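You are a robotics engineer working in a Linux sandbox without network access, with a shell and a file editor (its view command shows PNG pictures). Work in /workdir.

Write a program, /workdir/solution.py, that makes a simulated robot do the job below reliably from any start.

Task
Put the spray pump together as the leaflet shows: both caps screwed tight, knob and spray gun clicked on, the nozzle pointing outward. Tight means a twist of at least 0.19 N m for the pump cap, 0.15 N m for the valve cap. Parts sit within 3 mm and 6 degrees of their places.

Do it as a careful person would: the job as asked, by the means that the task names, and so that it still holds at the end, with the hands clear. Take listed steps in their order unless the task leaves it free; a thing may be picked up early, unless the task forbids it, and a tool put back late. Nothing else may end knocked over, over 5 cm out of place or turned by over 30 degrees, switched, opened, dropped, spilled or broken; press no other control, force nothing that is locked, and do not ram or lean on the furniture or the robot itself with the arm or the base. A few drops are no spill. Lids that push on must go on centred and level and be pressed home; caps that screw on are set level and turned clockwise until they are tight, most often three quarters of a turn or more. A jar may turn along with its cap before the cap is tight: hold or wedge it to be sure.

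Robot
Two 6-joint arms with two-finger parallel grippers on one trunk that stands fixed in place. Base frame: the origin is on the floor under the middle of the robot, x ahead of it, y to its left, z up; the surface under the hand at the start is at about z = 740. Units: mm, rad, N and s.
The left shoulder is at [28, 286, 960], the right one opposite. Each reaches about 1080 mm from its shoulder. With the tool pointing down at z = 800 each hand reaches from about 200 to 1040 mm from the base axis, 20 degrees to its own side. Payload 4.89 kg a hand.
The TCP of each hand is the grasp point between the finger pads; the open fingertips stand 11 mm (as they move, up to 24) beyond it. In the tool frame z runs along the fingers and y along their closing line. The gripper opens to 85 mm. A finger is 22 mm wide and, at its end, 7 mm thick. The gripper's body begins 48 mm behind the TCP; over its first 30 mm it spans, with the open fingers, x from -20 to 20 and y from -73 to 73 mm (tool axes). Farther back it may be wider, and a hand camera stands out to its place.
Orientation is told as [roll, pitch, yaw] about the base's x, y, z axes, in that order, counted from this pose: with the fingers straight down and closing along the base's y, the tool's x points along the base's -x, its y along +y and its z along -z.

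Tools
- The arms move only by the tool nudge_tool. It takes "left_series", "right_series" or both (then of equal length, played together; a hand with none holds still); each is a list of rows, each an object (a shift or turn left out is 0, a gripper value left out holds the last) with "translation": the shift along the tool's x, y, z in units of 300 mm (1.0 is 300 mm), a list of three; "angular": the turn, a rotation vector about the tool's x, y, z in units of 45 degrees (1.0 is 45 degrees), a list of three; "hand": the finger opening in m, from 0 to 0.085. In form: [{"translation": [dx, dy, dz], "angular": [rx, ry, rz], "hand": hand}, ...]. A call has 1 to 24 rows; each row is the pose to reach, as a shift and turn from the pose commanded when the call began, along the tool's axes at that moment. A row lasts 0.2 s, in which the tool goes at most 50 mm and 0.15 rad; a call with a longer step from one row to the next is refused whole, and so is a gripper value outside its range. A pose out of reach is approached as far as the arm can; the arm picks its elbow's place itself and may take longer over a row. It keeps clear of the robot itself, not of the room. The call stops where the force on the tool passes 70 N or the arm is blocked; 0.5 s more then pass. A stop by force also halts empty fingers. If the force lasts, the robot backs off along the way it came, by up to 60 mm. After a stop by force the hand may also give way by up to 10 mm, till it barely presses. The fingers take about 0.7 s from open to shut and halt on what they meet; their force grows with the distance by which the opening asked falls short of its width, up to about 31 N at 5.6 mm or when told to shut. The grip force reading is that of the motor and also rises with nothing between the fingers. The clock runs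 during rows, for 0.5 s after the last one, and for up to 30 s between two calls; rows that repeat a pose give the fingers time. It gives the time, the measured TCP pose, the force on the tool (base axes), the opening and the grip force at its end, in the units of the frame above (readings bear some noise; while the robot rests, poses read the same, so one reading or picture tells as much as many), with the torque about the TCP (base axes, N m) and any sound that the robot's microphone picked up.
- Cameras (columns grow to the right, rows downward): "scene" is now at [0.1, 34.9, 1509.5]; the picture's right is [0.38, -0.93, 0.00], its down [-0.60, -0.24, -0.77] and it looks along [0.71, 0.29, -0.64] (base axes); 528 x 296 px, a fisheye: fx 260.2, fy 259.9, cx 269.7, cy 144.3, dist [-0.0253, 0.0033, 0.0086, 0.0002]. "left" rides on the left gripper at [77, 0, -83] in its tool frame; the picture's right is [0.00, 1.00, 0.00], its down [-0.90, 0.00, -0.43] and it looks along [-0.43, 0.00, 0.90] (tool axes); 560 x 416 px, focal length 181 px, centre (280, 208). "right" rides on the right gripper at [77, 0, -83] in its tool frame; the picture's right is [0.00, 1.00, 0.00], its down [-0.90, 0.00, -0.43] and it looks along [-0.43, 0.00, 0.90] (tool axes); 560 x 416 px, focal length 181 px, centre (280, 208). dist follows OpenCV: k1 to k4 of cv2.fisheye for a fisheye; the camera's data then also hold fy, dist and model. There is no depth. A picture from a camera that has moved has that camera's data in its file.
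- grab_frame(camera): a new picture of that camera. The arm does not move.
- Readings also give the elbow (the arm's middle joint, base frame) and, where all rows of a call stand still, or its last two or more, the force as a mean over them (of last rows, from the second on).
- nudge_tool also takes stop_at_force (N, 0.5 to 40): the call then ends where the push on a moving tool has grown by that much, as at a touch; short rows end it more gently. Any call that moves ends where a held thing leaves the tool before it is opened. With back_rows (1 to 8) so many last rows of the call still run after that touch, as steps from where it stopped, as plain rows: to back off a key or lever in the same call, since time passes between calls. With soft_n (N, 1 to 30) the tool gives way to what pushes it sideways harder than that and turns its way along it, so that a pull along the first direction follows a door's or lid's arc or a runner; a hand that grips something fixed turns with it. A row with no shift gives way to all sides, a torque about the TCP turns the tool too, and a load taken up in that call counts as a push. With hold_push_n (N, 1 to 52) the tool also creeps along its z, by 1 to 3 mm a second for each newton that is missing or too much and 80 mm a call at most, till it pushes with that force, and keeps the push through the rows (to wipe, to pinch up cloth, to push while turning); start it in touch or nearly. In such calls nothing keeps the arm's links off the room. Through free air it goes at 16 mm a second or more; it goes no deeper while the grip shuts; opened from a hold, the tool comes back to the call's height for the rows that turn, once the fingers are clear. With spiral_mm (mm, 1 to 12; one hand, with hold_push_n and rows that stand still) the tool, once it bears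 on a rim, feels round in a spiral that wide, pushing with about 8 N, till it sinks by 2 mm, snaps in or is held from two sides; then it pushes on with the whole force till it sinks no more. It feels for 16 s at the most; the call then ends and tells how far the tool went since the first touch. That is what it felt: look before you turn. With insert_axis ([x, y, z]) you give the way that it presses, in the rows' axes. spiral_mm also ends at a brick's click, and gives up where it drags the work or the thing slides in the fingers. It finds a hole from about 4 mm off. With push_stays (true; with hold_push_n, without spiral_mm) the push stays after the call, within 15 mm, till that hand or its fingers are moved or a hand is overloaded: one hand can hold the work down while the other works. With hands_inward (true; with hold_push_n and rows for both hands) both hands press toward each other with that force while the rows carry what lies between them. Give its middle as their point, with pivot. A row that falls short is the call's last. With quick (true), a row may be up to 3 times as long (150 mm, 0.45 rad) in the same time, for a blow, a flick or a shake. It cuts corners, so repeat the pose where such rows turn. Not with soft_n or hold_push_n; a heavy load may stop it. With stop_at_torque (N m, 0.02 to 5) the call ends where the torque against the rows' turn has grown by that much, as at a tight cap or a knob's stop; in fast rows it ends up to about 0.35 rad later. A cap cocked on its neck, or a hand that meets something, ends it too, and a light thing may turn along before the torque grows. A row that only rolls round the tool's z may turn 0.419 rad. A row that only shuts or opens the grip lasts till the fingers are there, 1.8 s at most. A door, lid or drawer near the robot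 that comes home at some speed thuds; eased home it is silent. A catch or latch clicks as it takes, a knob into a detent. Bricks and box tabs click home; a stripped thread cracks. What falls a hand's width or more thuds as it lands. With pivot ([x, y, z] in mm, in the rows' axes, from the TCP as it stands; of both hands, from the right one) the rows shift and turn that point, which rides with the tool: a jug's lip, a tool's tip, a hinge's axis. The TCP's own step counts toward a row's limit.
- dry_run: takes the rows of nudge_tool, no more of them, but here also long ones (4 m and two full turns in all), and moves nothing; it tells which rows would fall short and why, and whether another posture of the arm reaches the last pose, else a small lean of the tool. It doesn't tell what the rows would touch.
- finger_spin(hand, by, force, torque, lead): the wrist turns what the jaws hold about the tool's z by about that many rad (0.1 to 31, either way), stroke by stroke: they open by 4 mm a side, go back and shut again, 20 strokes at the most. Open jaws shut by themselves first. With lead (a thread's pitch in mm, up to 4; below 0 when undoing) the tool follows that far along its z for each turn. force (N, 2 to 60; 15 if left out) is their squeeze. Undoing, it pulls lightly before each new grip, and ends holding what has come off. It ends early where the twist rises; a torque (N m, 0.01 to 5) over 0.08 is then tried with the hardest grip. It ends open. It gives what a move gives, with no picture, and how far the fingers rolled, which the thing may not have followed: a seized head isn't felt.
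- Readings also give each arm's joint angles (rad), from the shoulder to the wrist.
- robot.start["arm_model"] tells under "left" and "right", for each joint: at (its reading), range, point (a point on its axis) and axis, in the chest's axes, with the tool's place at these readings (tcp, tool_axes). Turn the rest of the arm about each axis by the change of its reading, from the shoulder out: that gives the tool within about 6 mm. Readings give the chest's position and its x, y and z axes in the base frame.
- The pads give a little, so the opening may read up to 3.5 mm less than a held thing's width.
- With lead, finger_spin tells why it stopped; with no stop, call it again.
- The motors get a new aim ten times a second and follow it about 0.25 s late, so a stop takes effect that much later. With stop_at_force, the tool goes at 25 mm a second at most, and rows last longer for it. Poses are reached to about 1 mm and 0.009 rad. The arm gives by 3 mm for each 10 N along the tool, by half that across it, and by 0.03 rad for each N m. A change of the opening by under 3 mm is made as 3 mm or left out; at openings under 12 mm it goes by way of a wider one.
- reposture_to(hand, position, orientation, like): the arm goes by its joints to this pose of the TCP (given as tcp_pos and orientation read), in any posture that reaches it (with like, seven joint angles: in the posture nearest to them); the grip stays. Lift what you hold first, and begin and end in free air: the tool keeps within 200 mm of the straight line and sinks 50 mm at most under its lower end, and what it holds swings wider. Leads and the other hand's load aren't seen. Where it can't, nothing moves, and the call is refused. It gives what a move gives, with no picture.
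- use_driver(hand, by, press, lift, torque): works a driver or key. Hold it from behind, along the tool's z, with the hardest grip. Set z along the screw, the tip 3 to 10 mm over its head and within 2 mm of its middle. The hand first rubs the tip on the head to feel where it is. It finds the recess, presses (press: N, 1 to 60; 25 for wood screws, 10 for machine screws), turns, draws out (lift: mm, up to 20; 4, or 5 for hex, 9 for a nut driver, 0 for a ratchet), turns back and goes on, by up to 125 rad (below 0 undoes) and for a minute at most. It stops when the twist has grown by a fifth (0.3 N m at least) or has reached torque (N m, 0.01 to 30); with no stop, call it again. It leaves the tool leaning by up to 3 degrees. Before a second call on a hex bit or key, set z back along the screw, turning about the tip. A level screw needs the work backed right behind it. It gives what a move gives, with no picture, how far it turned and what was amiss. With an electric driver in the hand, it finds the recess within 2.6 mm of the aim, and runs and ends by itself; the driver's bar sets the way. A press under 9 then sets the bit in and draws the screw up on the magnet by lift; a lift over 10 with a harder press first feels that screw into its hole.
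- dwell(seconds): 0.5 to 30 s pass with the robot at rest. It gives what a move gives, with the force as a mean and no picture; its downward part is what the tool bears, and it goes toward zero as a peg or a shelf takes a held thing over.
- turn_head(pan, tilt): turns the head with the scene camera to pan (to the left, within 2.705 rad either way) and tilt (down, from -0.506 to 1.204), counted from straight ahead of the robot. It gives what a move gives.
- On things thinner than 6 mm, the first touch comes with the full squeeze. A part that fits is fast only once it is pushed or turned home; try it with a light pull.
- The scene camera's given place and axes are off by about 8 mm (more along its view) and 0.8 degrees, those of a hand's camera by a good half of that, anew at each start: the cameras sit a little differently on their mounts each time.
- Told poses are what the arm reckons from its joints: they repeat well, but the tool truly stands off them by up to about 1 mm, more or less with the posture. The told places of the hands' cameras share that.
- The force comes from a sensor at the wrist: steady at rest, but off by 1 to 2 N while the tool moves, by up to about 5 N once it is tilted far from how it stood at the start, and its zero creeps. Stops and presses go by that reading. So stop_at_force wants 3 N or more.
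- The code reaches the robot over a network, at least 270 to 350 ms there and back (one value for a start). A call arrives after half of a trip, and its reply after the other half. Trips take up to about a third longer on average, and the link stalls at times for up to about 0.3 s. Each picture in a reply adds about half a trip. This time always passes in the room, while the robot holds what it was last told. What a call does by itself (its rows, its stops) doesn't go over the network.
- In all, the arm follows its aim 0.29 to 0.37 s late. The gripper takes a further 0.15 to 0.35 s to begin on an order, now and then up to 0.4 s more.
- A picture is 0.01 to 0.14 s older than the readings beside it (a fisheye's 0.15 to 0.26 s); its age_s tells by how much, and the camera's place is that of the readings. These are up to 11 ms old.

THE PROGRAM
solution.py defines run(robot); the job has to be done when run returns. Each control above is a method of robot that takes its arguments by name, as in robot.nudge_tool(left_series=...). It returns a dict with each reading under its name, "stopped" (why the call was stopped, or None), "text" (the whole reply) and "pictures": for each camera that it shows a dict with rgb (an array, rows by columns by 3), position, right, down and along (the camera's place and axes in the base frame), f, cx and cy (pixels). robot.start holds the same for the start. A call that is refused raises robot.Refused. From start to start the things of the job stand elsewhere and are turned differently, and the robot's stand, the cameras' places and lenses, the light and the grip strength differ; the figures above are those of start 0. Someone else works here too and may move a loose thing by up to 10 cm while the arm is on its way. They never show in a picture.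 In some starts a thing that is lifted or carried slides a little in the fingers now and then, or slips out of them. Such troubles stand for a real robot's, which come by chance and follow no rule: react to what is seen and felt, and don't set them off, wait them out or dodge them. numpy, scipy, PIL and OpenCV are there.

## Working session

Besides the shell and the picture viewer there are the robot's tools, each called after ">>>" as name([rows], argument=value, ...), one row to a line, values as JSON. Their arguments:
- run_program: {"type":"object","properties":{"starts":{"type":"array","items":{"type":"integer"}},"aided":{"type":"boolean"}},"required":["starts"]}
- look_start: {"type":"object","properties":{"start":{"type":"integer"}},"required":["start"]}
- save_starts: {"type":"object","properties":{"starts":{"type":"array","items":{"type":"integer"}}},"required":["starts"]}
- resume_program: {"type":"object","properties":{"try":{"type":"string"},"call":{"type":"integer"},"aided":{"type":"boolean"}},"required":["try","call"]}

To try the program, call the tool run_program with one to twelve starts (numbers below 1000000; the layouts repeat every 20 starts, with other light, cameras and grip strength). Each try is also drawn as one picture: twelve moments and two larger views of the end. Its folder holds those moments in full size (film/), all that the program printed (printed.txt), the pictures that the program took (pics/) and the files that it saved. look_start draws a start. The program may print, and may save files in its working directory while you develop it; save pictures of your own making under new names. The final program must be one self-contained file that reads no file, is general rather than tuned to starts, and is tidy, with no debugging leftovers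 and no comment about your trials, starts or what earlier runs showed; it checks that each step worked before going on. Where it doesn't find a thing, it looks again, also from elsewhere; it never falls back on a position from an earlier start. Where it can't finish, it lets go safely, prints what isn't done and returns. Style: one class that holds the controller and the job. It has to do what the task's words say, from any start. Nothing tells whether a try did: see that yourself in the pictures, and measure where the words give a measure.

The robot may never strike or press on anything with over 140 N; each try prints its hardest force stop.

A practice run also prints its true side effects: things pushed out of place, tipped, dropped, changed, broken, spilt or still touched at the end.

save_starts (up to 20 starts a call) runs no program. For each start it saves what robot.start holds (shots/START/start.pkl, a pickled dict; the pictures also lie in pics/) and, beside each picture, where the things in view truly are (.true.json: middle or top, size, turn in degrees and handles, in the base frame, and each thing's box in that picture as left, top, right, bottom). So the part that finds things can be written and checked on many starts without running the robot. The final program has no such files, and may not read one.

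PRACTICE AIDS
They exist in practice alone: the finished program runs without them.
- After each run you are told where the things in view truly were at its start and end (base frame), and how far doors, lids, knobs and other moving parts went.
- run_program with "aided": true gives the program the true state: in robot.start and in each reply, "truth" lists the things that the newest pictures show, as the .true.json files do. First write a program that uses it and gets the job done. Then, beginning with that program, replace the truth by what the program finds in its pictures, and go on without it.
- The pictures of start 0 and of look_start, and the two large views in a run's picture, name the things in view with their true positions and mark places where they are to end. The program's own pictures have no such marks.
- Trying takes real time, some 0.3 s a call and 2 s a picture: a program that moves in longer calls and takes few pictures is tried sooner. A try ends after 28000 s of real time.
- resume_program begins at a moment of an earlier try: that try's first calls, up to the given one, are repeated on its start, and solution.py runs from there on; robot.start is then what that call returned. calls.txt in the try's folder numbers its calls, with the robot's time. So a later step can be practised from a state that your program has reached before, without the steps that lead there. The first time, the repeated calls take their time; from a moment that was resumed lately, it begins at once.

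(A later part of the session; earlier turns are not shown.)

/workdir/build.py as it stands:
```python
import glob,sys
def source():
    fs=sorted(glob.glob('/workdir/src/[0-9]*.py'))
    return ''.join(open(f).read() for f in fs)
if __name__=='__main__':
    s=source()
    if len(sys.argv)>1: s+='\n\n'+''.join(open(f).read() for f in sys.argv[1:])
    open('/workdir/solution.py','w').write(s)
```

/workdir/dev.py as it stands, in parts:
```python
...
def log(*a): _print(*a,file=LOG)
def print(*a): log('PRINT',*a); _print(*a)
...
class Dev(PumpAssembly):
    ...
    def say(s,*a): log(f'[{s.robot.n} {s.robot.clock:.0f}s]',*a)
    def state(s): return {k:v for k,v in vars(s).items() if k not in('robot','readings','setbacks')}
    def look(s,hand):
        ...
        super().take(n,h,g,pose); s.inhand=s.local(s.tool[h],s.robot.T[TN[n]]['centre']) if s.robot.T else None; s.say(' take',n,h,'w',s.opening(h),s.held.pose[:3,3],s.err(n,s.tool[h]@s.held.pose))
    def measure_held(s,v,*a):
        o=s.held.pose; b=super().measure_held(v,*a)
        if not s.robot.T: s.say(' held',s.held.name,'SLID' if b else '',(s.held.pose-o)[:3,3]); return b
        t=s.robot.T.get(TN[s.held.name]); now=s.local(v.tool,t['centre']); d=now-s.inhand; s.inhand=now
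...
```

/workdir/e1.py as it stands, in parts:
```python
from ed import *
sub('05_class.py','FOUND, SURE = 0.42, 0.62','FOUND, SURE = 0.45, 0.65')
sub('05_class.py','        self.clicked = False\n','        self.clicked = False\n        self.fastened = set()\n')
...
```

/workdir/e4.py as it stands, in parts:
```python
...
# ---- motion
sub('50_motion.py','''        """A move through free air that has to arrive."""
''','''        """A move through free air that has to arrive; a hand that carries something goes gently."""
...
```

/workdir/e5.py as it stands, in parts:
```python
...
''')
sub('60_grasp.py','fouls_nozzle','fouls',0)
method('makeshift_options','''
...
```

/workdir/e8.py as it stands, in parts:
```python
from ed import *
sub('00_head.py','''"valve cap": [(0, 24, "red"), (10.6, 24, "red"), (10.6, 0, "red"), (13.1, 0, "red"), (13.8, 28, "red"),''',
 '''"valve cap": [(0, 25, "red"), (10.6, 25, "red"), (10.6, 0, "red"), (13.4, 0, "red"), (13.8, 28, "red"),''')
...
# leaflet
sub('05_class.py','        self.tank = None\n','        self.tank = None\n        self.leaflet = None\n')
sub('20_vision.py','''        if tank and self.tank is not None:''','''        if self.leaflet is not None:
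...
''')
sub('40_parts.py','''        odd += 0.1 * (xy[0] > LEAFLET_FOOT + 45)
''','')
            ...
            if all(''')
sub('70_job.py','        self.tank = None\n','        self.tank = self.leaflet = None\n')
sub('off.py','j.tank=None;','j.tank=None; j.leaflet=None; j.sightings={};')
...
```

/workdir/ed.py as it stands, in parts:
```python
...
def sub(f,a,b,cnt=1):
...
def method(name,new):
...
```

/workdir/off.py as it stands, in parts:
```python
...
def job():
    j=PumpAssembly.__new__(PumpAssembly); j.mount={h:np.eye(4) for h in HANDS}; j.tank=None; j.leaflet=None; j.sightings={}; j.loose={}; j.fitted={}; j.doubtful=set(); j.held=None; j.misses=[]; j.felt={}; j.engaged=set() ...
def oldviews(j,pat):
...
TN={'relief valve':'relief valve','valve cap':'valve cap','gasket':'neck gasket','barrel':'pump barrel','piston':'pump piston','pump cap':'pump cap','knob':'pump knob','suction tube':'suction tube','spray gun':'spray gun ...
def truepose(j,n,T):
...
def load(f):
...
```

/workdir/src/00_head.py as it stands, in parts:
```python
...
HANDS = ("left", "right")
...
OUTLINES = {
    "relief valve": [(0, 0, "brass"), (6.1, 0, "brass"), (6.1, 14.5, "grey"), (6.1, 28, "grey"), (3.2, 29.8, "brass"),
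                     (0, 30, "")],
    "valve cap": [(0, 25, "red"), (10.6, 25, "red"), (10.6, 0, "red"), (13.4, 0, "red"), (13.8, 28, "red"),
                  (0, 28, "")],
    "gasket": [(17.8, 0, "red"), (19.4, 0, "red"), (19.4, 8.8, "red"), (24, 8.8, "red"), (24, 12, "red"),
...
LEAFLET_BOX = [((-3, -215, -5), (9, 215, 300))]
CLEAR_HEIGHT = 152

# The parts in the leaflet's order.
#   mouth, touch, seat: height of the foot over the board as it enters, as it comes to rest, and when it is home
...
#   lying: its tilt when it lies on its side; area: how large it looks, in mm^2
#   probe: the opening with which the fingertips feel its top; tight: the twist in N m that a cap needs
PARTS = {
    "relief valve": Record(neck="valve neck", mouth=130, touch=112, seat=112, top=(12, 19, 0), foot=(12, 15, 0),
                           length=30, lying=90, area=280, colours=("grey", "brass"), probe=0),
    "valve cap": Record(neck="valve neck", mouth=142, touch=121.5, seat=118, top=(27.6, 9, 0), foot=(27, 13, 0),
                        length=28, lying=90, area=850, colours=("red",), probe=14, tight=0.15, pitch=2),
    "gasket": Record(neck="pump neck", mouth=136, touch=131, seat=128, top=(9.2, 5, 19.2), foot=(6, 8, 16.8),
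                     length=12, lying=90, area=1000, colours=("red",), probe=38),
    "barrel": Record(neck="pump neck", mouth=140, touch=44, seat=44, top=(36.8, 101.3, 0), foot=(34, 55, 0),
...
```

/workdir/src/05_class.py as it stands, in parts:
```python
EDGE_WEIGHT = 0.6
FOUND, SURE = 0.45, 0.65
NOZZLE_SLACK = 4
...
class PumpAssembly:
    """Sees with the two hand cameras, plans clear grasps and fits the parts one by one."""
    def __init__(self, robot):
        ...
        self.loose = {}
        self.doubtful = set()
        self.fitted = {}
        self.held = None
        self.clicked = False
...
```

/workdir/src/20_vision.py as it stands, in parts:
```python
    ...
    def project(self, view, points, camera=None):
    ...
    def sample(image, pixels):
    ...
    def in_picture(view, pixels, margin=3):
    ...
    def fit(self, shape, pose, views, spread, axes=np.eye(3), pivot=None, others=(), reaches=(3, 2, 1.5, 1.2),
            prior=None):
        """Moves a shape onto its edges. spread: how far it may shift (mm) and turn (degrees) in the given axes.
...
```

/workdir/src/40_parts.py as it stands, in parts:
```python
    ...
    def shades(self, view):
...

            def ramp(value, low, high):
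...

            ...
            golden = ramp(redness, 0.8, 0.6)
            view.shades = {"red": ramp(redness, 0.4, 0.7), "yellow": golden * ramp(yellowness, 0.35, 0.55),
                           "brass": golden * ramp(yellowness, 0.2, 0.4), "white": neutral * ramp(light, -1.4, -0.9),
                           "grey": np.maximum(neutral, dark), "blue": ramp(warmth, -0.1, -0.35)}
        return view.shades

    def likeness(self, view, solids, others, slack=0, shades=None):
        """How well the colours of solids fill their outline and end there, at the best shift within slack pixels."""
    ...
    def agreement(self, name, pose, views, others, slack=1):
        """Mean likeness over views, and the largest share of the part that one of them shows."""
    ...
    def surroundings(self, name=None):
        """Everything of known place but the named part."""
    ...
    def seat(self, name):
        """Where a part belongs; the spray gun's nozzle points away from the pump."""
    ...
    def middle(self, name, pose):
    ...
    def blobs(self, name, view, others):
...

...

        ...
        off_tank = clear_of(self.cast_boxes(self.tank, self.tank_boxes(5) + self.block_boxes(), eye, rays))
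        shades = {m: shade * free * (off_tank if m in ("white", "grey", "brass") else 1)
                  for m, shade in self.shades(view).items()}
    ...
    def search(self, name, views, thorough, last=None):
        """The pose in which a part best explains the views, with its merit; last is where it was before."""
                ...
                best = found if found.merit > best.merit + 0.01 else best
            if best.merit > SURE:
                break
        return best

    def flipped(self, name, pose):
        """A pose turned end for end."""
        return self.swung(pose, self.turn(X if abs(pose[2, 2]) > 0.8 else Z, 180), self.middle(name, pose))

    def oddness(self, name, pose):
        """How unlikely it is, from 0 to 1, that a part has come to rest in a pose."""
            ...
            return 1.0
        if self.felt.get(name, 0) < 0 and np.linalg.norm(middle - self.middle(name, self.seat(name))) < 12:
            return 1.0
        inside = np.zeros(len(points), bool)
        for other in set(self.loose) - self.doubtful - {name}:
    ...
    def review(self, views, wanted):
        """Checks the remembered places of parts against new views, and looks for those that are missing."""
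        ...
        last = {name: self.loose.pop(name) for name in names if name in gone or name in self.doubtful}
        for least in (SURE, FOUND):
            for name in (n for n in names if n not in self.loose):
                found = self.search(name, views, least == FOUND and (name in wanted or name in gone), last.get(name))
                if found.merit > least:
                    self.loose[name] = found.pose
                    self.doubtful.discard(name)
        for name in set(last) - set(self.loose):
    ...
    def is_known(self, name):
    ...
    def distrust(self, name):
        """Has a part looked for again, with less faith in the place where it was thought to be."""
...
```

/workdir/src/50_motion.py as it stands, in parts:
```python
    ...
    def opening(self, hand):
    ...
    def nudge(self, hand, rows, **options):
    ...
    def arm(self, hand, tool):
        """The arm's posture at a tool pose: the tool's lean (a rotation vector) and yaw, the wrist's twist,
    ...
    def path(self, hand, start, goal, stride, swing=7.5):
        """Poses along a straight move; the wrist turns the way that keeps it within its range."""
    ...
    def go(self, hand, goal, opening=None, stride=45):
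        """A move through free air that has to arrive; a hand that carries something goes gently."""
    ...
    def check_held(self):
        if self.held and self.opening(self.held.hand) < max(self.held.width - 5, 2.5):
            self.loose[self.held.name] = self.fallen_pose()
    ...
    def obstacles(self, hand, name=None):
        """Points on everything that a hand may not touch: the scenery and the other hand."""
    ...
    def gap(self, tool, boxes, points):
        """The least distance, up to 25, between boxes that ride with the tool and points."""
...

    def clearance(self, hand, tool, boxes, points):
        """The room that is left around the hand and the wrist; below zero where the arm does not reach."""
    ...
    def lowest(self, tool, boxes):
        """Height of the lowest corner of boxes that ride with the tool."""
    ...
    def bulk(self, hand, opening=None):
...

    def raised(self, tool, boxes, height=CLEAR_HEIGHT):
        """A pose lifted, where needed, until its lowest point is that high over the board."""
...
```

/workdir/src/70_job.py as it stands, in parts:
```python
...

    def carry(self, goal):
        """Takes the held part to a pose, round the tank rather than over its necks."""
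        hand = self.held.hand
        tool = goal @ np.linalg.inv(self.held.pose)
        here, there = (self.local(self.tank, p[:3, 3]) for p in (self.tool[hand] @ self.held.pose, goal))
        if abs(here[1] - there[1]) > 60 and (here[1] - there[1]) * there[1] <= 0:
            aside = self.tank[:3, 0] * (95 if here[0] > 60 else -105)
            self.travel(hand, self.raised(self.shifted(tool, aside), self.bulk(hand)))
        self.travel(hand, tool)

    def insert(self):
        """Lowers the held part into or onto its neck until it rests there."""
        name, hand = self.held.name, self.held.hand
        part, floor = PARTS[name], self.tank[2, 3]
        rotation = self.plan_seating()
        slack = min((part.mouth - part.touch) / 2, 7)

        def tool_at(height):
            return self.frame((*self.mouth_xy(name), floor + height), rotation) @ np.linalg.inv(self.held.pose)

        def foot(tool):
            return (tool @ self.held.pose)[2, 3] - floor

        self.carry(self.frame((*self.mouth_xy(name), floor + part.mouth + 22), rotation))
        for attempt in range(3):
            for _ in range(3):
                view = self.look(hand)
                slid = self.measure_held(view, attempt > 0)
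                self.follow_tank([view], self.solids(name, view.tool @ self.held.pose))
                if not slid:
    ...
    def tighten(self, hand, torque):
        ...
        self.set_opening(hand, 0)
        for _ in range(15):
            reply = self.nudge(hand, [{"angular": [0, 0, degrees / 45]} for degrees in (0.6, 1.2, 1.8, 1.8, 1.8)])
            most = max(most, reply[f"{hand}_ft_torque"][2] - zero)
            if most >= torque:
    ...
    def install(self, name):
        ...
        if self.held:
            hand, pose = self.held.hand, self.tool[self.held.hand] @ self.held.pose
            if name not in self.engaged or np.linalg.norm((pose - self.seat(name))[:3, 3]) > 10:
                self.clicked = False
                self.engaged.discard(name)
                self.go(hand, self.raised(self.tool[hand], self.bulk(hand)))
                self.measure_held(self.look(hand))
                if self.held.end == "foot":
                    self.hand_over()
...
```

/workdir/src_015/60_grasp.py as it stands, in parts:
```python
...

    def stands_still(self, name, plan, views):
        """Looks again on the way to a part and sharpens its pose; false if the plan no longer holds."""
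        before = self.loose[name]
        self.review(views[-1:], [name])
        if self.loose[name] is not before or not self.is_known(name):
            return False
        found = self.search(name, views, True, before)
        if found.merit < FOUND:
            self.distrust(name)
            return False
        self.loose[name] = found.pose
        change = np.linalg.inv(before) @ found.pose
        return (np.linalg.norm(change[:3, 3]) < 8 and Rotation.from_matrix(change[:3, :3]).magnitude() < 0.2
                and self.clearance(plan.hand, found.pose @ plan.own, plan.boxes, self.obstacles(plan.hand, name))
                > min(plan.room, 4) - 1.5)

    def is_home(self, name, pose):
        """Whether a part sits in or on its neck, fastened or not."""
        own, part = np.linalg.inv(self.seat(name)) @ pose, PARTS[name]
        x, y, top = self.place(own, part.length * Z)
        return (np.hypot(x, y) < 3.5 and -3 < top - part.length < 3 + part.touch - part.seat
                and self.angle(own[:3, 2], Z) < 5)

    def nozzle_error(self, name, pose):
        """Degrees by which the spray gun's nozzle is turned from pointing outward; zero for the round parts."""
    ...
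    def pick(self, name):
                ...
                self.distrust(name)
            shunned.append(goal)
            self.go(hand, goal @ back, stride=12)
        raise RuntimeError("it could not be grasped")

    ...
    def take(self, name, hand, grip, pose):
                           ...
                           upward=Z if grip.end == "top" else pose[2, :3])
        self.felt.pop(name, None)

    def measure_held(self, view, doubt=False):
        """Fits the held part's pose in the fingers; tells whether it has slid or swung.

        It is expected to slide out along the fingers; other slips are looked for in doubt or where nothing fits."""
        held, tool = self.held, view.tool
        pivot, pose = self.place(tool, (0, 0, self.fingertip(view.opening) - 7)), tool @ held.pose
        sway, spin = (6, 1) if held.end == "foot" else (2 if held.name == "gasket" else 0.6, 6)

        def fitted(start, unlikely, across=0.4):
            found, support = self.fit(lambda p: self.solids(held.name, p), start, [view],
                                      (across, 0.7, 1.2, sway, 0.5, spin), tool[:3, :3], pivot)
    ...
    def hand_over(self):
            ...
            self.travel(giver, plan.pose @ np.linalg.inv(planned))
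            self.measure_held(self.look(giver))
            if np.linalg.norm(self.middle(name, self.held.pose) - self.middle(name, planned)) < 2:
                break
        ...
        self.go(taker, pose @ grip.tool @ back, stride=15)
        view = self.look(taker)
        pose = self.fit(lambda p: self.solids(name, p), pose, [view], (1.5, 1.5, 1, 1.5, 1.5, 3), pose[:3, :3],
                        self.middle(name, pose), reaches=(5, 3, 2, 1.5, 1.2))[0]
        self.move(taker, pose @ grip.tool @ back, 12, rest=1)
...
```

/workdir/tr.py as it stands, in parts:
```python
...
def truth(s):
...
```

```bash
cd /workdir && cat > va.py <<'E'
import os
RS=float(os.environ.get('RS',6.1)); GL=float(os.environ.get('GL',0.25)); MIX=float(os.environ.get('MIX',0.7))
OUTLINES['relief valve']=[(0,0,'brass'),(6.1,0,'brass'),(6.1,14.5,'steel')]+([(RS,14.5,'steel')] if RS<6 else [])+[(RS,28,'steel'),(3.2,29.8,'brass'),(0,30,'')]
old=PumpAssembly.shades
def shades(self,view):
    if view.shades is None:
        s=old(self,view); light=view.log.mean(2)
        top=cv2.morphologyEx(light,cv2.MORPH_TOPHAT,np.ones((15,15)))
        glint=np.clip((top-GL)/GL,0,1)
        s['steel']=np.max([s['grey'],glint,MIX*s['brass']],0); s['brass']=np.maximum(s['brass'],np.clip((top-2*GL)/GL,0,1))
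    return view.shades
PumpAssembly.shades=shades
E
(RS=6.1 MIX=0 python3 t15.py va.py > o1.txt; RS=6.1 MIX=0.5 python3 t15.py va.py >> o1.txt )& (RS=5.4 MIX=0 python3 t15.py va.py > o2.txt; RS=6.1 GL=0.15 MIX=0 python3 t15.py va.py >> o2.txt); wait; cat o1.txt; echo; cat o2.txt
```

```text
('lying', 'far') 33 merit [0.39 0.48 0.53] col [0.48 0.57 0.62] sup [0.4  0.48 0.58] lead [0.03 0.09 0.16] err [1.54 2.67]
('lying', 'near') 19 merit [0.52 0.56 0.68] col [0.59 0.62 0.69] sup [0.55 0.58 0.76] lead [0.1  0.12 0.27] err [1.05 1.95]
('up', 'far') 22 merit [0.57 0.59 0.68] col [0.48 0.56 0.63] sup [0.54 0.64 0.75] lead [0.05 0.14 0.2 ] err [1.16 2.74]
('up', 'near') 30 merit [0.53 0.66 0.72] col [0.39 0.67 0.71] sup [0.57 0.66 0.74] lead [0.07 0.16 0.21] err [0.96 1.58]
('lying', 'far') 33 merit [0.39 0.49 0.53] col [0.48 0.58 0.64] sup [0.4  0.48 0.58] lead [0.   0.04 0.11] err [1.54 2.67]
('lying', 'near') 19 merit [0.53 0.57 0.68] col [0.61 0.65 0.7 ] sup [0.55 0.58 0.76] lead [0.08 0.1  0.18] err [1.05 1.95]
('up', 'far') 22 merit [0.58 0.59 0.7 ] col [0.49 0.56 0.65] sup [0.54 0.64 0.75] lead [0.05 0.14 0.2 ] err [1.16 2.74]
('up', 'near') 30 merit [0.53 0.68 0.74] col [0.39 0.69 0.74] sup [0.57 0.66 0.74] lead [0.02 0.14 0.19] err [0.96 1.58]

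('lying', 'far') 33 merit [0.42 0.48 0.58] col [0.52 0.55 0.66] sup [0.42 0.5  0.6 ] lead [0.01 0.1  0.17] err [1.21 3.05]
('lying', 'near') 19 merit [0.5  0.57 0.69] col [0.62 0.64 0.72] sup [0.47 0.56 0.76] lead [-0.05  0.1   0.25] err [1.03 2.04]
('up', 'far') 22 merit [0.52 0.53 0.67] col [0.46 0.51 0.6 ] sup [0.46 0.56 0.74] lead [-0.07  0.12  0.15] err [1.35 3.03]
('up', 'near') 30 merit [0.46 0.59 0.65] col [0.4  0.6  0.66] sup [0.5  0.55 0.63] lead [-0.02  0.09  0.16] err [0.85 1.47]
('lying', 'far') 33 merit [0.4  0.5  0.54] col [0.52 0.58 0.64] sup [0.4  0.48 0.58] lead [-0.01  0.04  0.11] err [1.29 2.39]
('lying', 'near') 19 merit [0.52 0.58 0.65] col [0.58 0.62 0.67] sup [0.55 0.58 0.76] lead [0.01 0.07 0.19] err [1.05 1.95]
('up', 'far') 22 merit [0.61 0.65 0.73] col [0.59 0.63 0.73] sup [0.54 0.64 0.75] lead [0.01 0.08 0.13] err [1.16 2.74]
('up', 'near') 30 merit [0.55 0.67 0.74] col [0.41 0.66 0.73] sup [0.57 0.66 0.74] lead [-0.01  0.09  0.16] err [0.96 1.58]
```

```bash
cd /workdir && sed -i "s/s\['steel'\]=.*/y=view.log[...,1]-view.log[...,2]-(self.white[view.hand][1]-self.white[view.hand][2]); s['brass']=np.maximum(s['brass'],MIX*glint*np.clip((y-0.08)\/0.1,0,1)); s['steel']=np.maximum(s['grey'],glint*(1-s['brass']))/" va.py && (MIX=0 python3 t15.py va.py > o1.txt )& (sleep 1; cd /workdir; MIX=1 python3 t15.py va.py > o2.txt); wait; cat o1.txt; echo; cat o2.txt
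```

```text
('lying', 'far') 33 merit [0.39 0.48 0.54] col [0.37 0.54 0.6 ] sup [0.44 0.5  0.6 ] lead [0.08 0.16 0.26] err [1.29 2.67]
('lying', 'near') 19 merit [0.52 0.55 0.67] col [0.59 0.61 0.68] sup [0.55 0.58 0.76] lead [0.23 0.28 0.4 ] err [1.05 1.95]
('up', 'far') 22 merit [0.52 0.56 0.64] col [0.45 0.51 0.53] sup [0.54 0.64 0.75] lead [0.19 0.23 0.29] err [1.16 2.74]
('up', 'near') 30 merit [0.49 0.65 0.7 ] col [0.34 0.61 0.68] sup [0.57 0.66 0.74] lead [0.15 0.21 0.32] err [0.96 1.58]

('lying', 'far') 33 merit [0.37 0.47 0.52] col [0.38 0.54 0.59] sup [0.4  0.48 0.58] lead [0.09 0.15 0.28] err [1.3  2.67]
('lying', 'near') 19 merit [0.52 0.55 0.65] col [0.58 0.59 0.67] sup [0.55 0.58 0.76] lead [0.22 0.28 0.4 ] err [1.05 1.95]
('up', 'far') 22 merit [0.51 0.55 0.61] col [0.41 0.47 0.51] sup [0.54 0.64 0.75] lead [0.05 0.11 0.18] err [1.16 2.74]
('up', 'near') 30 merit [0.46 0.63 0.69] col [0.29 0.58 0.67] sup [0.57 0.66 0.74] lead [0.07 0.15 0.29] err [0.96 1.58]
```

```bash
cd /workdir && cat > e9.py <<'E'
from ed import *
sub('00_head.py','''(6.1, 14.5, "grey"), (6.1, 28, "grey"), (3.2, 29.8, "brass"),
                     (0, 30, "")]''','''(6.1, 14.5, "steel"), (6.1, 28, "steel"),
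                     (3.2, 29.8, "brass"), (0, 30, "")]''')
sub('00_head.py','colours=("grey", "brass")','colours=("steel", "brass")')
sub('40_parts.py','''            view.shades = {"red": ramp(redness, 0.4, 0.7), "yellow": golden * ramp(yellowness, 0.35, 0.55),
                           "brass": golden * ramp(yellowness, 0.2, 0.4), "white": neutral * ramp(light, -1.4, -0.9),
                           "grey": np.maximum(neutral, dark), "blue": ramp(warmth, -0.1, -0.35)}
''','''            grey, brass = np.maximum(neutral, dark), golden * ramp(yellowness, 0.2, 0.4)
            glint = ramp(cv2.morphologyEx(view.log.mean(2), cv2.MORPH_TOPHAT, np.ones((15, 15))), 0.25, 0.5)
            view.shades = {"red": ramp(redness, 0.4, 0.7), "yellow": golden * ramp(yellowness, 0.35, 0.55),
                           "white": neutral * ramp(light, -1.4, -0.9), "blue": ramp(warmth, -0.1, -0.35),
                           "grey": grey, "brass": brass, "steel": np.maximum(grey, glint * (1 - brass))}
''')
sub('40_parts.py','(off_tank if m in ("white", "grey", "brass") else 1)','(1 if m in ("red", "yellow") else off_tank)')
sub('40_parts.py','''    def oddness(self''','''    def hollowness(self, name, pose, views):
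        """How well a cap's ends agree with a pose, from -1 to 1: the open one is dark within its rim."""
        (inner, _, _), (outer, _, _) = OUTLINES[name][2:4]
        around = np.linspace(0, 2 * np.pi, 24, endpoint=False)
        circle, votes = np.c_[np.cos(around), np.sin(around), 0 * around], []
        for view, (height, facing) in product(views, ((0, -1), (PARTS[name].length, 1))):
            eye = self.local(pose, view.camera[:3, 3]) - height * Z
            rings = self.project(view, self.place(pose, [r * circle + height * Z for r in (inner + 1.4, inner - 3)]))
            if facing * self.unit(eye)[2] > 0.25 and self.in_picture(view, rings).all():
                rim, within = self.sample(view.log, rings).mean(2)
                votes.append(np.median(rim - within))
        return votes

    def oddness(self''')
E
python3 e9.py && cat > t16.py <<'E'
from off import *
import collections
rows=pickle.load(open('t13.pkl','rb')); g=collections.defaultdict(list)
for f,n,who,d,tilt,o,held in rows:
    if n not in('valve cap','pump cap'): continue
    j,v=load(f); t=v.T[TN[n]]
    p=(v.tool if v.hand==j.held.hand else j.tool[j.held.hand])@j.held.pose if j.held else j.loose[n]
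    p=j.shifted(p,t['centre']-j.middle(n,p))
    p,s=j.fit(lambda q:j.solids(n,q),p,[v],(1.5,1.5,1.5,3,3,3),pivot=j.middle(n,p))
    h=j.hollowness(n,p,[v])
    if abs(tilt-90)<40: print(f,h)
    else: g[n,tilt>90,'held' if held else 'near' if d<200 else 'far']+=h
for k in sorted(g): print(k,len(g[k]),np.percentile(g[k],[0,10,50,90,100]))
E
python3 t16.py
```

```text
runs/015_start18/0131_pick.pkl [np.float32(-0.08788586)]
runs/015_start18/0133_pick.pkl [np.float32(-0.013556719)]
runs/015_start18/0136_pick.pkl []
runs/015_start18/0138_pick.pkl []
runs/015_start18/0141_pick.pkl []
runs/015_start18/0143_pick.pkl []
runs/015_start18/0146_pick.pkl []
runs/015_start18/0148_pick.pkl []
runs/015_start18/0150_pick.pkl []
runs/015_start18/0153_pick.pkl []
runs/015_start18/0156_install.pkl []
runs/015_start18/0159_hand_over.pkl []
runs/015_start18/0162_hand_over.pkl [np.float32(1.1263586)]
('pump cap', False, 'far') 8 [-0.06 -0.06 -0.04 -0.03 -0.03]
('pump cap', False, 'held') 12 [-0.07 -0.06 -0.03  0.03  0.11]
('pump cap', False, 'near') 16 [-0.05 -0.03 -0.01  0.03  0.05]
('valve cap', False, 'far') 12 [-0.05 -0.05 -0.02 -0.02 -0.01]
('valve cap', False, 'held') 21 [-0.17 -0.08 -0.02  0.01  0.04]
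('valve cap', False, 'near') 24 [-0.03 -0.02  0.    0.04  0.15]
('valve cap', True, 'far') 12 [1.01 1.03 1.09 1.26 1.3 ]
('valve cap', True, 'held') 27 [0.64 0.67 0.73 0.94 0.99]
('valve cap', True, 'near') 12 [1.02 1.04 1.1  1.14 1.15]
```

```bash
cd /workdir && grep -n -B7 -A2 "did not get" runs/015_start15/log.txt | cut -c1-190; echo; grep -n -B9 -A3 "other hand missed" runs/015_start6/log.txt | cut -c1-190; echo; grep -n -A32 "DROP gasket" runs/015_start0/log.txt | grep -v "tank d" | cut -c1-170
```

```text
21-[56 141s]  search relief valve 2 merit 0.63 0.62 0.64 [ 102.3 -254.1   -0. ] err [ 0.3 -1.2  0.6] tilt 0.0/0 7.3s
22-[60 155s]  take relief valve right w 12.0 [-0.2  0.  42.6] err [0.3 0.  0.6] tilt 0.0/1
23-[62 158s]  held relief valve   [0.3 1.3 0.6] w 12.0 d [-0.1 -0.5  0.3] 0.1 err [ 0.7 -1.8  0.9] tilt 0.0/1
24-  !! 63 161.8 right hand out of reach, approached as far as the arm can: row 12 (row 12: joint 3 at its end (1 is at the shoulder); short by 24.0 mm and 0.035 rad)
25-  !! 64 163.0 right hand out of reach, approached as far as the arm can: row 1 (row 1: joint 3 at its end (1 is at the shoulder); short by 21.0 mm and 0.035 rad)
26-  !! 65 164.2 right hand out of reach, approached as far as the arm can: row 1 (row 1: joint 3 at its end (1 is at the shoulder); short by 20.0 mm and 0.035 rad)
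27-   go:888 < travel:994 < carry:1335 < carry:1696 < insert:1351 < install:1548 < install:1713
28:PRINT relief valve: the right hand did not get where it was sent
29-[65 164s]  SETDOWN relief valve top
30-[68 173s]  feel True foot [-110.  -120.4   -0.2] F [-0.3, 0.1, 0.8] [752.0, 782.0]

90-[200 458s]  plan piston left foot 90 yaw -66 [ 14.3 -26.4   0. ] room 9.1 open 32.2
91-[202 472s]  search piston 1 merit 0.78 0.94 0.73 [-123.5   73.3   13. ] err [ 2.9 -0.9 -6.2] tilt 91.3/87 0.2s
92-[204 476s]  search piston 2 merit 0.67 0.83 0.61 [-124.    73.1   14.2] err [ 3.3 -0.6 -4.8] tilt 91.1/87 0.3s
93-[208 482s]  take piston left w 11.5 [50.6 -0.  21. ] err [ 3.2 -0.6 -4.9] tilt 91.0/87
94-[210 485s]  held piston   [ 0.1 -1.1 -0.2] w 11.5 d [ 0.2 -0.3  0.1] 0.4 err [ 3.7 -0.3 -5.1] tilt 91.2/87
95-[210 485s]  handover [-31.  310.9  59.2] cost 0.9 0 [  0.    0.  134.1] giver [-45.  -0.   0.] -115 taker [45. -0.  0.] -34 0.2s
96-[213 491s]  held piston   [ 1.   0.8 -0.1] w 11.5 d [ 0.3 -0.   0.5] 0.2 err [-0.3 -6.5 -2.7] tilt 45.0/40
97-[218 502s]  touch [  0.4 -13.7  13.7] F [0.7, 0.2, 2.2]
98-   hand_over:1300 < install:1547 < install:1713
99:PRINT piston: the other hand missed it
100-[221 507s]  SETDOWN piston foot
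101-[226 521s]  feel True foot [-75.8 259.9  13.3] F [1.6, 0.3, 0.4] [746.0, 793.0]
102-[228 525s] INSTALL piston

64:[146 382s]  DROP gasket [-73.8 116.3 168.3]
65-   check_held:925 < move:872 < go:882 < travel:993 < carry:1336 < carry:1696 < insert:1351 < install:1548 < install:1713
66-PRINT gasket: it slipped out of the fingers
67-[148 386s] INSTALL gasket
68-[152 390s]  search gasket 2 merit 0.18 0.27 0.12 [-174.6   76.8    0. ] err [ 8.9  1.  -0.9] tilt 0.0/57 0.8s
69-[152 390s]  search gasket 2 merit 0.62 0.85 0.61 [-179.9   74.5    2.9] err [-1.5 -1.2 -0.8] tilt 57.7/57 2.6s
70-[152 390s]  plan gasket left top 25 yaw -0 [ -0.  -32.7   0. ] room 25.0 open 25.2
71-[154 397s]  search gasket 1 merit 0.76 0.87 0.86 [-176.3   74.7    0.8] err [ 2.2 -0.9 -2.7] tilt 56.3/57 0.1s
72-[156 400s]  search gasket 2 merit 0.71 0.83 0.79 [-177.8   74.9    4.3] err [ 0.5 -0.9  0.5] tilt 58.6/57 0.2s
73-[160 407s]  take gasket left w 7.2 [ -6.8 -19.2  32.3] err [-0.5  0.6 -3.5] tilt 58.6/58
74-[162 410s]  held gasket SLID  [ 0.4 -0.4  0.3] w 7.2 d [ 0.  -0.7 -9.7] 1.4 err [-5.8  0.4  5. ] tilt 58.6/58
75-[165 415s]  held gasket   [-1.5  0.2  0.2] w 6.8 d [-0.4 -0.4  0.1] 0.9 err [ 0.2 -0.6  8.1] tilt 0.9/1
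77-[169 423s]  feel True foot [ -0.3   0.1 141.9] F [0.5, 0.1, -0.7] [885.0, 902.0]
78-  !! 170 440.8 the left tool went since the first touch: [-0.1, 0.9, -2.2]
79-[171 442s]  press 9 {'spiral_mm': 3} [ -0.2   1.6 136.5] F [1.8, -3.8, 4.7]
80-[172 444s]  feel True foot [ -0.6   1.5 136.4] F [-0.1, -1.7, 0.7] [880.0, 895.0]
81-  !! 173 461.1 the left tool went since the first touch: [0.7, -0.3, -0.2]
82-[174 462s]  press 9 {'spiral_mm': 3} [ -0.1   1.7 136.1] F [-0.7, 1.5, 3.7]
83-[176 464s]  held gasket   [-0.5 -0.7 -0.9] w 6.8 d [-0.6 -0.1 -0.7] 0.1 err [ 0.5 -0.   7.8] tilt 0.2/2
85-[178 468s]  feel True foot [ -0.3   0.4 140.2] F [0.3, 0.1, -1.1] [882.0, 902.0]
86-  !! 179 485.8 the left tool went since the first touch: [4.3, 1.3, -0.5]
87-[180 487s]  press 9 {'spiral_mm': 4} [  3.3   1.9 138.9] F [-1.3, -0.3, 1.9]
88-[182 489s]  held gasket   [ 0.2  0.6 -1.5] w 6.8 d [1.1 0.  0.4] 1.1 err [-1.   0.6  6.6] tilt 1.9/6
90-[184 493s]  feel True foot [ -0.    0.4 141.5] F [-0.1, 0.7, 0.5] [884.0, 902.0]
91-  !! 185 510.3 the left tool went since the first touch: [-1.0, 7.0, -2.0]
92-[186 512s]  press 9 {'spiral_mm': 5} [ -1.5   7.4 139.6] F [-0.7, -3.8, 3.0]
93-[187 513s]  feel True foot [ -1.5   8.1 139.8] F [0.0, -2.8, 1.0] [880.0, 905.0]
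94-  !! 188 530.6 the left tool went since the first touch: [4.0, -2.8, -1.0]
95-[189 532s]  press 9 {'spiral_mm': 5} [  2.2   6.  138.7] F [-2.4, -0.6, 2.6]
96-   insert:1371 < install:1548 < install:1713
```

```bash
cd /workdir && cat > e10.py <<'E'
from ed import *
sub('05_class.py','        self.doubtful = set()\n','        self.sightings = {}\n        self.doubtful = set()\n')
sub('00_head.py','CLEAR_HEIGHT = 152\n','CLEAR_HEIGHT = 152\nCARRY_HEIGHT = 47\n')
sub('00_head.py','FOUND, SURE = 0.45, 0.65','FOUND, SURE, CERTAIN = 0.45, 0.65, 0.85')
sub('00_head.py','colours=("red",), probe=38),','colours=("red",), probe=38, by_colour=0.75),')
sub('00_head.py','''#   probe: the opening''','''#   by_colour: how much its colour counts against its edges in telling how it rests
#   probe: the opening''')
method('hollowness','''
    def hollowness(self, name, pose, views):
        """How well a cap's ends agree with a pose, from -1 to 1: the open one is dark within its rim."""
        if not hasattr(PARTS[name], "tight"):
            return 0.0
        around = np.linspace(0, 2 * np.pi, 24, endpoint=False)
        circle, bore, votes = np.c_[np.cos(around), np.sin(around), 0 * around], OUTLINES[name][2][0], []
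        for view, (height, facing) in product(views, ((0, -1), (PARTS[name].length, 1))):
            eye = self.local(pose, view.camera[:3, 3]) - height * Z
            rings = self.project(view, self.place(pose, [r * circle + height * Z for r in (bore + 1.4, bore - 3)]))
            if facing * self.unit(eye)[2] > 0.45 and self.in_picture(view, rings).all():
                rim, within = self.sample(view.log, rings).mean(2)
                votes.append(-facing * np.clip((np.median(rim - within) - 0.25) / 0.15, -1, 1))
        return float(np.mean(votes)) if votes else 0.0
''')
method('flipped','''
    def flipped(self, name, pose):
        """A pose turned end for end."""
        return self.swung(pose, self.turn(pose[:3, 0] if abs(pose[2, 2]) > 0.5 else Z, 180), self.middle(name, pose))
''')
sub('40_parts.py','''        if self.felt.get(name, 0) < 0 and np.linalg.norm(middle - self.middle(name, self.seat(name))) < 12:
            return 1.0
''','''        off_seat = middle - self.middle(name, self.seat(name))
        if name in self.felt and np.linalg.norm(off_seat) < 12 and off_seat[2] < abs(self.felt[name]) - 4:
            return 1.0
''')
method('refine','''
    def best_views(self, name, pose, views, others):
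        """The three views that show the most of a part."""
        shown = [(self.likeness(view, self.solids(name, pose), others), view) for view in views]
        return [view for seen, view in sorted(shown, key=lambda s: -s[0].weight)[:3] if seen.share > 0.15]

    def refine(self, name, pose, views, others):
        """Fits a resting part to the edges in the views, and rates the result by edges and colours."""
        views = self.best_views(name, pose, views, others)
        if not views:
            return Record(pose=pose, merit=0.0, colour=0.0, support=0.0, views=[])
        axis = pose[:3, 2]
        across = X if abs(axis[2]) > 0.99 else self.unit(np.cross(Z, axis))
        if abs(axis[2]) > 0.998:
            sway = 1.5 if name == "suction tube" else 0
            spread = (8, 8, 0.3, sway, sway, 10)
        elif abs(axis[2]) < 0.2:
            spread = (8, 8, 1.5, 3, 8, 10)
        else:
            spread = (8, 8, 3, 8, 8, 10)
        pose, support = self.fit(lambda p: self.solids(name, p), pose, views, spread,
                                 np.array([across, np.cross(Z, across), Z]).T, self.middle(name, pose), others)
        colour, share = self.agreement(name, pose, views, others, 0)
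        weight = getattr(PARTS[name], "by_colour", 0.5)
        merit = (max(colour, 0) ** weight * support ** (1 - weight) * min(share / 0.7, 1) - self.oddness(name, pose)
                 + 0.35 * min(self.hollowness(name, pose, views), 0))
        return Record(pose=pose, merit=merit, colour=colour, support=support, views=views)
''')
sub('40_parts.py','''            if best.merit > SURE:
                break
        return best
''','''            if best.merit > (CERTAIN if thorough else SURE):
                break
        if thorough and best.merit > 0:
            found = self.refine(name, self.flipped(name, best.pose), views, others)
            best = found if found.merit > best.merit + 0.03 else best
        return best
''')
sub('40_parts.py','''                found = self.search(name, views, least == FOUND and (name in wanted or name in gone), last.get(name))
                if found.merit > least:
                    self.loose[name] = found.pose
''','''                thorough = name in gone or name in wanted and (name in last or least == FOUND)
                found = self.search(name, views, thorough, last.get(name))
                if found.merit > least:
                    self.loose[name], self.sightings[name] = found.pose, found.views
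''')
method('stands_still','''
    def stands_still(self, name, plan, views):
        """Looks again on the way to a part and sharpens its pose; false if the plan no longer holds."""
        before = self.loose[name]
        self.review(views[-1:], [name])
        if self.loose[name] is not before or not self.is_known(name):
            return False
        others = self.surroundings(name)
        self.sightings[name] = self.sightings.get(name, [])[-4:] + views[-1:]
        found = self.refine(name, before, views, others)
        if found.merit < (SURE if before[2, 2] > 0.998 and name not in self.disturbed else CERTAIN):
            found = self.search(name, self.sightings[name], True, before)
            found = self.refine(name, before if found.pose is None else found.pose, views, others)
        if found.merit < FOUND - 0.05:
            if len(views) > 1:
                self.distrust(name)
            return len(views) == 1
        self.loose[name] = found.pose
        change = np.linalg.inv(before) @ found.pose
        turned = Rotation.from_matrix(change[:3, :3]).magnitude()
        return (np.linalg.norm(change[:3, 3]) < 8 and turned < 0.2
                and self.clearance(plan.hand, found.pose @ plan.own, plan.boxes, self.obstacles(plan.hand, name))
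                > min(plan.room, 4) - 1.5)
''')
sub('60_grasp.py',"(SURE if before[2, 2] > 0.998 and name not in self.disturbed else CERTAIN)","(CERTAIN if name in self.disturbed else SURE)")
sub('05_class.py','        self.doubtful = set()\n','        self.doubtful = set()\n        self.disturbed = set()\n')
sub('40_parts.py','''        for least in (SURE, FOUND):''','''        self.disturbed.update(last)
        for least in (SURE, FOUND):''')
sub('60_grasp.py','''        self.felt.pop(name, None)
''','''        self.felt.pop(name, None)
        self.sightings.pop(name, None)
        self.disturbed.add(name)
''')
sub('60_grasp.py','''            shunned.append(goal)
''','''            shunned.append(goal)
            self.sightings.pop(name, None)
''')
sub('50_motion.py','max(self.held.width - 5, 2.5)','max(self.held.width - 5, 0.45 * self.held.width)')
# held part from several views
sub('60_grasp.py','def measure_held(self, view, doubt=False):','def measure_held(self, views, doubt=False):')
sub('60_grasp.py','''        held, tool = self.held, view.tool
        pivot, pose = self.place(tool, (0, 0, self.fingertip(view.opening) - 7)), tool @ held.pose
''','''        held, tool, view = self.held, self.tool[self.held.hand], views[0]
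        pivot, pose = self.place(tool, (0, 0, self.fingertip(held.width) - 7)), tool @ held.pose
''')
sub('60_grasp.py','self.solids(held.name, p), start, [view],','self.solids(held.name, p), start, views,')
sub('60_grasp.py','''            self.measure_held(self.look(giver))
''','''            views = [self.look(giver)]
            self.measure_held(views)
''')
sub('60_grasp.py','''        view = self.look(taker)
        pose = self.fit(lambda p: self.solids(name, p), pose, [view], (1.5, 1.5, 1, 1.5, 1.5, 3), pose[:3, :3],
''','''        views.insert(0, self.look(taker))
        self.measure_held(views, True)
        pose = self.tool[giver] @ self.held.pose
        pose = self.fit(lambda p: self.solids(name, p), pose, views[:1], (1.5, 1.5, 1, 1.5, 1.5, 3), pose[:3, :3],
''')
sub('70_job.py','''                slid = self.measure_held(view, attempt > 0)
''','''                slid = self.measure_held([view], attempt > 0)
                if self.hollowness(name, view.tool @ self.held.pose, [view]) < -0.5:
                    self.held.pose, self.held.upward = self.held.pose @ self.frame(part.length * Z, self.turn(X, 180)), -Z
                    raise RuntimeError("it is held upside down")
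''')
sub('70_job.py','''                self.go(hand, self.raised(self.tool[hand], self.bulk(hand)))
                self.measure_held(self.look(hand))
''','')
sub('70_job.py','''            hand, pose = self.held.hand, self.tool[self.held.hand] @ self.held.pose
            if name not''','''            pose = self.tool[self.held.hand] @ self.held.pose
            if name not''')
sub('70_job.py','''        for _ in range(15):
            reply = self.nudge(hand, [{"angular": [0, 0, degrees / 45]} for degrees in (0.6, 1.2, 1.8, 1.8, 1.8)])
''','''        step = 50 / self.opening(hand)
        for _ in range(15):
            reply = self.nudge(hand, [{"angular": [0, 0, share * step / 45]} for share in (0.35, 0.7, 1, 1, 1)])
''')
sub('70_job.py','step = 50 / self.opening(hand)','step = 50 / max(self.opening(hand), 25)')
# low carrying
method('clearance','''
    def room(self, hand, tool, boxes, points):
        """The room that is left around the hand and the wrist."""
        low = points[points[:, 2] < self.tank[2, 3] + 262]
        wrist = min(np.linalg.norm(low - housing, axis=1).min() for housing in self.arm(hand, tool).housings) - 62
        return min(self.gap(tool, boxes, points), wrist)

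    def clearance(self, hand, tool, boxes, points):
        """The room at a pose; below zero where the arm does not reach it."""
        return self.room(hand, tool, boxes, points) if self.arm(hand, tool).reaches else -1.0
''')
sub('50_motion.py','def raised(self, tool, boxes, height=CLEAR_HEIGHT):','def raised(self, tool, boxes, height):')
method('travel','''
    def crossing(self, hand, start, goal, boxes, points):
        """Two poses, lifted so high that the way between them is clear; what is carried stays as low as it can."""
        least = CARRY_HEIGHT if self.held and self.held.hand == hand else CLEAR_HEIGHT
        for height in range(least, 330, 15):
            up, over = self.raised(start, boxes, height), self.raised(goal, boxes, height)
            margin = np.clip(self.room(hand, up, boxes, points) - 1, 4, 12)
            if all(self.lowest(pose, boxes) > self.tank[2, 3] + least - 8 and self.room(hand, pose, boxes, points) > margin
                   for pose in [up] + self.path(hand, up, over, 20, 10)):
                break
        return up, over

    def travel(self, hand, goal, opening=None, down=True):
        """Up, across over everything, and down."""
        start = self.tool[hand]
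        up, over = self.crossing(hand, start, goal, self.bulk(hand, opening), self.obstacles(hand))
        if up[2, 3] > start[2, 3] + 3:
            self.go(hand, up, stride=30)
        if over[2, 3] < goal[2, 3] + 3:
            self.go(hand, goal, opening)
        else:
            self.go(hand, over, opening)
            if down:
                self.go(hand, goal, opening, 25)
''')
method('carry','''
    def carry(self, goal):
        """Takes the held part to a pose over its neck: low over the board, and up only beside the tank,
        by choice on the side that is away from the table's edge."""
        hand = self.held.hand
        tool, boxes, points = goal @ np.linalg.inv(self.held.pose), self.bulk(hand), self.obstacles(hand)
        here, there = (self.local(self.tank, p[:3, 3]) for p in (self.tool[hand] @ self.held.pose, goal))
        side = 150 if here[1] > 0 else -150
        corners = [(-105, side), (100, side), (100, there[1])]
        routes = [corners, corners[1:], corners[2:], [(0, side)], [corners[0], (0, side)], [(-105, there[1])], []]

        def stops(route):
            return [self.shifted(tool, self.tank[:3, :3] @ ((x, y, 0) - there)) for x, y in route]

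        def risk(route):
            total, start = 5.0 * (not route or route[-1][0] < 0), self.tool[hand]
            for stop in stops(route) + [tool]:
                up, start = self.crossing(hand, start, stop, boxes, points)
                if not self.arm(hand, start).reaches:
                    return 1e3 + len(route)
                height = (self.lowest(up, boxes) + self.lowest(start, boxes)) / 2 - self.tank[2, 3]
                total += np.linalg.norm((start - up)[:3, 3]) / 100 * (1 + (height / 80) ** 2)
            return total

        for stop in stops(min(routes, key=risk) if np.linalg.norm((here - there)[:2]) > 60 else []):
            self.travel(hand, stop, down=False)
        self.go(hand, self.raised(self.tool[hand], boxes, self.lowest(tool, boxes) - self.tank[2, 3]))
        self.travel(hand, tool)
''')
sub('dev.py','''    def measure_held(s,v,*a):
        o=s.held.pose; b=super().measure_held(v,*a)
''','''    def measure_held(s,v,*a):
        o=s.held.pose; b=super().measure_held(v,*a); v=v[-1]
''')
sub('dev.py',"if k not in('robot','readings','setbacks')}","if k not in('robot','readings','setbacks','sightings')}")
sub('off.py','j.sightings={};','j.sightings={}; j.disturbed=set();')
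E
python3 e10.py && python3 build.py && python3 lint.py && cat t4.py | head -30
```

```text
Traceback (most recent call last):
  File "/workdir/e10.py", line 4, in <module>
    sub('00_head.py','FOUND, SURE = 0.45, 0.65','FOUND, SURE, CERTAIN = 0.45, 0.65, 0.85')
    ~~~^^^^^^^^^^^^^^^^^^^^^^^^^^^^^^^^^^^^^^^^^^^^^^^^^^^^^^^^^^^^^^^^^^^^^^^^^^^^^^^^^^^
  File "/workdir/ed.py", line 5, in sub
    assert s.count(a)>=1,(f,a[:60])
           ^^^^^^^^^^^^^
AssertionError: ('/workdir/src/00_head.py', 'FOUND, SURE = 0.45, 0.65')
```

```bash
cd /workdir && grep -n "FOUND\|CARRY_HEIGHT\|sightings" src/00_head.py src/05_class.py; ls -la src
```

```text
src/00_head.py:63:CARRY_HEIGHT = 47
src/05_class.py:3:FOUND, SURE = 0.45, 0.65
src/05_class.py:25:        self.sightings = {}
total 116
drwxr-xr-x  2 agent agent  4096 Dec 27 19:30 .
drwxr-xr-x 10 agent agent  4096 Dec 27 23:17 ..
-rw-r--r--  1 agent agent  6624 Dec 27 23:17 00_head.py
-rw-r--r--  1 agent agent   987 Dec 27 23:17 05_class.py
-rw-r--r--  1 agent agent  6571 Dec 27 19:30 10_geom.py
-rw-r--r--  1 agent agent  9525 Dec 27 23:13 20_vision.py
-rw-r--r--  1 agent agent  7571 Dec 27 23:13 30_tank.py
-rw-r--r--  1 agent agent 18042 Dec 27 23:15 40_parts.py
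-rw-r--r--  1 agent agent 10270 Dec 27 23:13 50_motion.py
-rw-r--r--  1 agent agent 18142 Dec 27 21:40 60_grasp.py
-rw-r--r--  1 agent agent 15434 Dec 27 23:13 70_job.py
```

```bash
cd /workdir && python3 - <<'E'
s=open('e10.py').read().split('\n')
s=[s[0]]+s[3:]
s='\n'.join(s).replace("sub('00_head.py','FOUND, SURE","sub('05_class.py','FOUND, SURE")
s=s.replace('''            return [self.shifted(tool, self.tank[:3, :3] @ ((x, y, 0) - there)) for x, y in route]
''','''            spots = [(x, y, 0) for x, y in route] + [(x, y, there[2]) for x, y in route[-1:]]
            return [self.shifted(tool, self.tank[:3, :3] @ (spot - there)) for spot in spots]
''').replace('''        self.go(hand, self.raised(self.tool[hand], boxes, self.lowest(tool, boxes) - self.tank[2, 3]))
''','')
open('e10.py','w').write(s)
E
python3 e10.py && python3 build.py && python3 lint.py && cat t4.py | head -30
```

```text
unused: set()
from off import *
from tr import truth
import sys
for s in range(20):
    T=truth(s); j=job(); j.tank=j.frame([*T['pump tank']['centre'][:2],752]); j.readings={h+'_grip_width':85 for h in HANDS}; j.tool={h:j.parking(h) for h in HANDS}
    for n in TN:
        if TN[n] in T:
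            P=truepose(j,n,T)
            if P is not None: j.loose[n]=P
    out=[]; t=time.time()
    for n in PARTS:
        if n in j.loose:
            try:
                p=j.plan_grasp(n,[]); a=j.arm(p.hand,j.loose[n]@p.own); out.append(f"{n[:3]}:{p.hand[0]} {p.grip.lean} y{a.yaw:.0f} r{p.room:.0f}"+('n' if p.opening<p.grip.width+12 else ''))
                if n=='spray gun':
                    j.tool[p.hand]=j.loose[n]@p.own; j.readings[p.hand+'_grip_width']=30; j.take(n,p.hand,p.grip,j.loose.pop(n)); q=j.plan_handover(); out.append(f'ho {q.cost:.1f} {j.local(j.tank,q.pose[:3,3]).round()}')
            except RuntimeError as e: out.append(n+' FAIL '+str(e))
            j.loose.pop(n,0)
        j.fitted[n]=np.linalg.inv(j.tank)@j.seat(n)
    print(s,' | '.join(out),round(time.time()-t,1))
```

```bash
cd /workdir && cat > t17.py <<'E'
from off import *
from tr import truth
import sys
for s in map(int,sys.argv[1:]):
    T=truth(s); j=job(); t=T['pump tank']; j.tank=j.frame([*t['centre'][:2],752]); j.readings={h+'_grip_width':85 for h in HANDS}; j.tool={h:j.parking(h) for h in HANDS}
    t=T.get('spray pump leaflet')
    if t: R=j.turn(Z,t['yaw']+90); j.leaflet=j.frame(np.array([*t['centre'][:2],740.])-98*R[:,0],R@j.turn(Y,27))
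    for n in TN:
        if TN[n] in T:
            P=truepose(j,n,T)
            if P is not None: j.loose[n]=P
    def go(h,g,*a,**k):
        j.tool[h]=g
        if j.held: way.append(' '.join('%d'%x for x in j.local(j.tank,(g@j.held.pose)[:3,3]))+('' if j.arm(h,g).reaches else '!!'))
    j.go=go
    print('==',s)
    for n in PARTS:
        if n in j.loose and n!='spray gun':
            way=[]; p=j.plan_grasp(n,[]); j.tool[p.hand]=j.loose[n]@p.own; j.readings[p.hand+'_grip_width']=p.grip.width; j.take(n,p.hand,p.grip,j.loose.pop(n))
            t=time.time(); j.carry(j.frame((*j.mouth_xy(n),752+PARTS[n].mouth+22),j.plan_seating())); print(n[-6:],' > '.join(way),'%.1fs'%(time.time()-t)); j.held=None
        j.fitted[n]=np.linalg.inv(j.tank)@j.seat(n)
E
python3 t17.py 0 3 7 15
```

```text
== 0
 valve 36 -246 122 > 0 -150 122 > 0 -150 152 > 0 66 152 1.3s
ve cap -124 -82 122 > 0 66 164 1.2s
gasket -155 259 47 > 100 150 47 > 100 150 62 > 100 0 62 > 100 0 158 > 0 0 158 1.6s
barrel -57 135 47 > 0 150 47 > 0 150 162 > 0 0 162 0.9s
piston 60 290 47 > 100 150 47 > 100 150 62 > 100 0 62 > 100 0 174 > 0 0 174 1.2s
mp cap 107 74 182 > 0 0 205 1.4s
knob -105 -356 47 > -105 -150 47 > -105 -150 92 > 0 -150 92 > 0 -150 205 > 0 0 205 1.7s
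n tube 60 -199 77 > 0 -150 77 > 0 -150 154 > 0 -66 154 0.8s
== 3
 valve -43 -369 77 > 0 -150 77 > 0 -150 152 > 0 66 152 1.5s
ve cap 12 -141 92 > 0 -150 92 > 0 -150 164 > 0 66 164 1.0s
gasket -123 96 152 > 0 0 158 1.4s
barrel 94 154 47 > 100 0 47 > 100 0 162 > 0 0 162 0.9s
piston 60 290 47 > 100 0 47 > 100 0 174 > 0 0 174 1.1s
mp cap -108 329 47 > 100 150 47 > 100 150 122 > 100 0 122 > 100 0 205 > 0 0 205 1.5s
knob -42 -235 92 > 0 -150 92 > 0 -150 205 > 0 0 205 1.4s
n tube 60 -200 77 > 0 -150 77 > 0 -150 154 > 0 -66 154 0.8s
== 7
 valve -43 -245 77 > 0 -150 77 > 0 -150 152 > 0 66 152 1.3s
ve cap 45 -158 94 > 0 -150 94 > 0 -150 164 > 0 66 164 1.1s
gasket 100 -10 100 > 100 0 100 > 100 0 158 > 0 0 158 1.6s
barrel -40 388 47 > 0 150 47 > 0 150 162 > 0 0 162 1.4s
piston 60 290 47 > 100 0 47 > 100 0 174 > 0 0 174 1.2s
mp cap -152 353 47 > 100 150 47 > 100 150 122 > 100 0 122 > 100 0 205 > 0 0 205 1.6s
knob -42 -297 92 > 0 -150 92 > 0 -150 205 > 0 0 205 1.6s
n tube 60 -200 77 > 0 -150 77 > 0 -150 154 > 0 -66 154 0.9s
== 15
 valve 102 -254 152 > 0 -150 152 > 0 -150 152 > 0 66 152 1.1s
ve cap -134 -272 47 > -105 -150 47 > -105 -150 92 > 0 -150 92 > 0 -150 164 > 0 66 164 1.5s
gasket 20 171 47 > 0 150 47 > 0 150 158 > 0 150 167 > 0 0 167 > 0 0 158 1.2s
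barrel 22 369 47 > -105 150 47 > 0 150 47 > 0 150 162 > 0 0 162 1.2s
piston 60 290 62 > 100 150 62 > 100 0 47 > 100 0 174 > 0 0 174 1.3s
mp cap 107 154 152 > 0 0 205 1.5s
knob 3 -341 92 > 0 -150 92 > 0 -150 205 > 0 0 205 1.5s
n tube 60 -199 77 > 0 -150 77 > 0 -150 154 > 0 -66 154 0.8s
```

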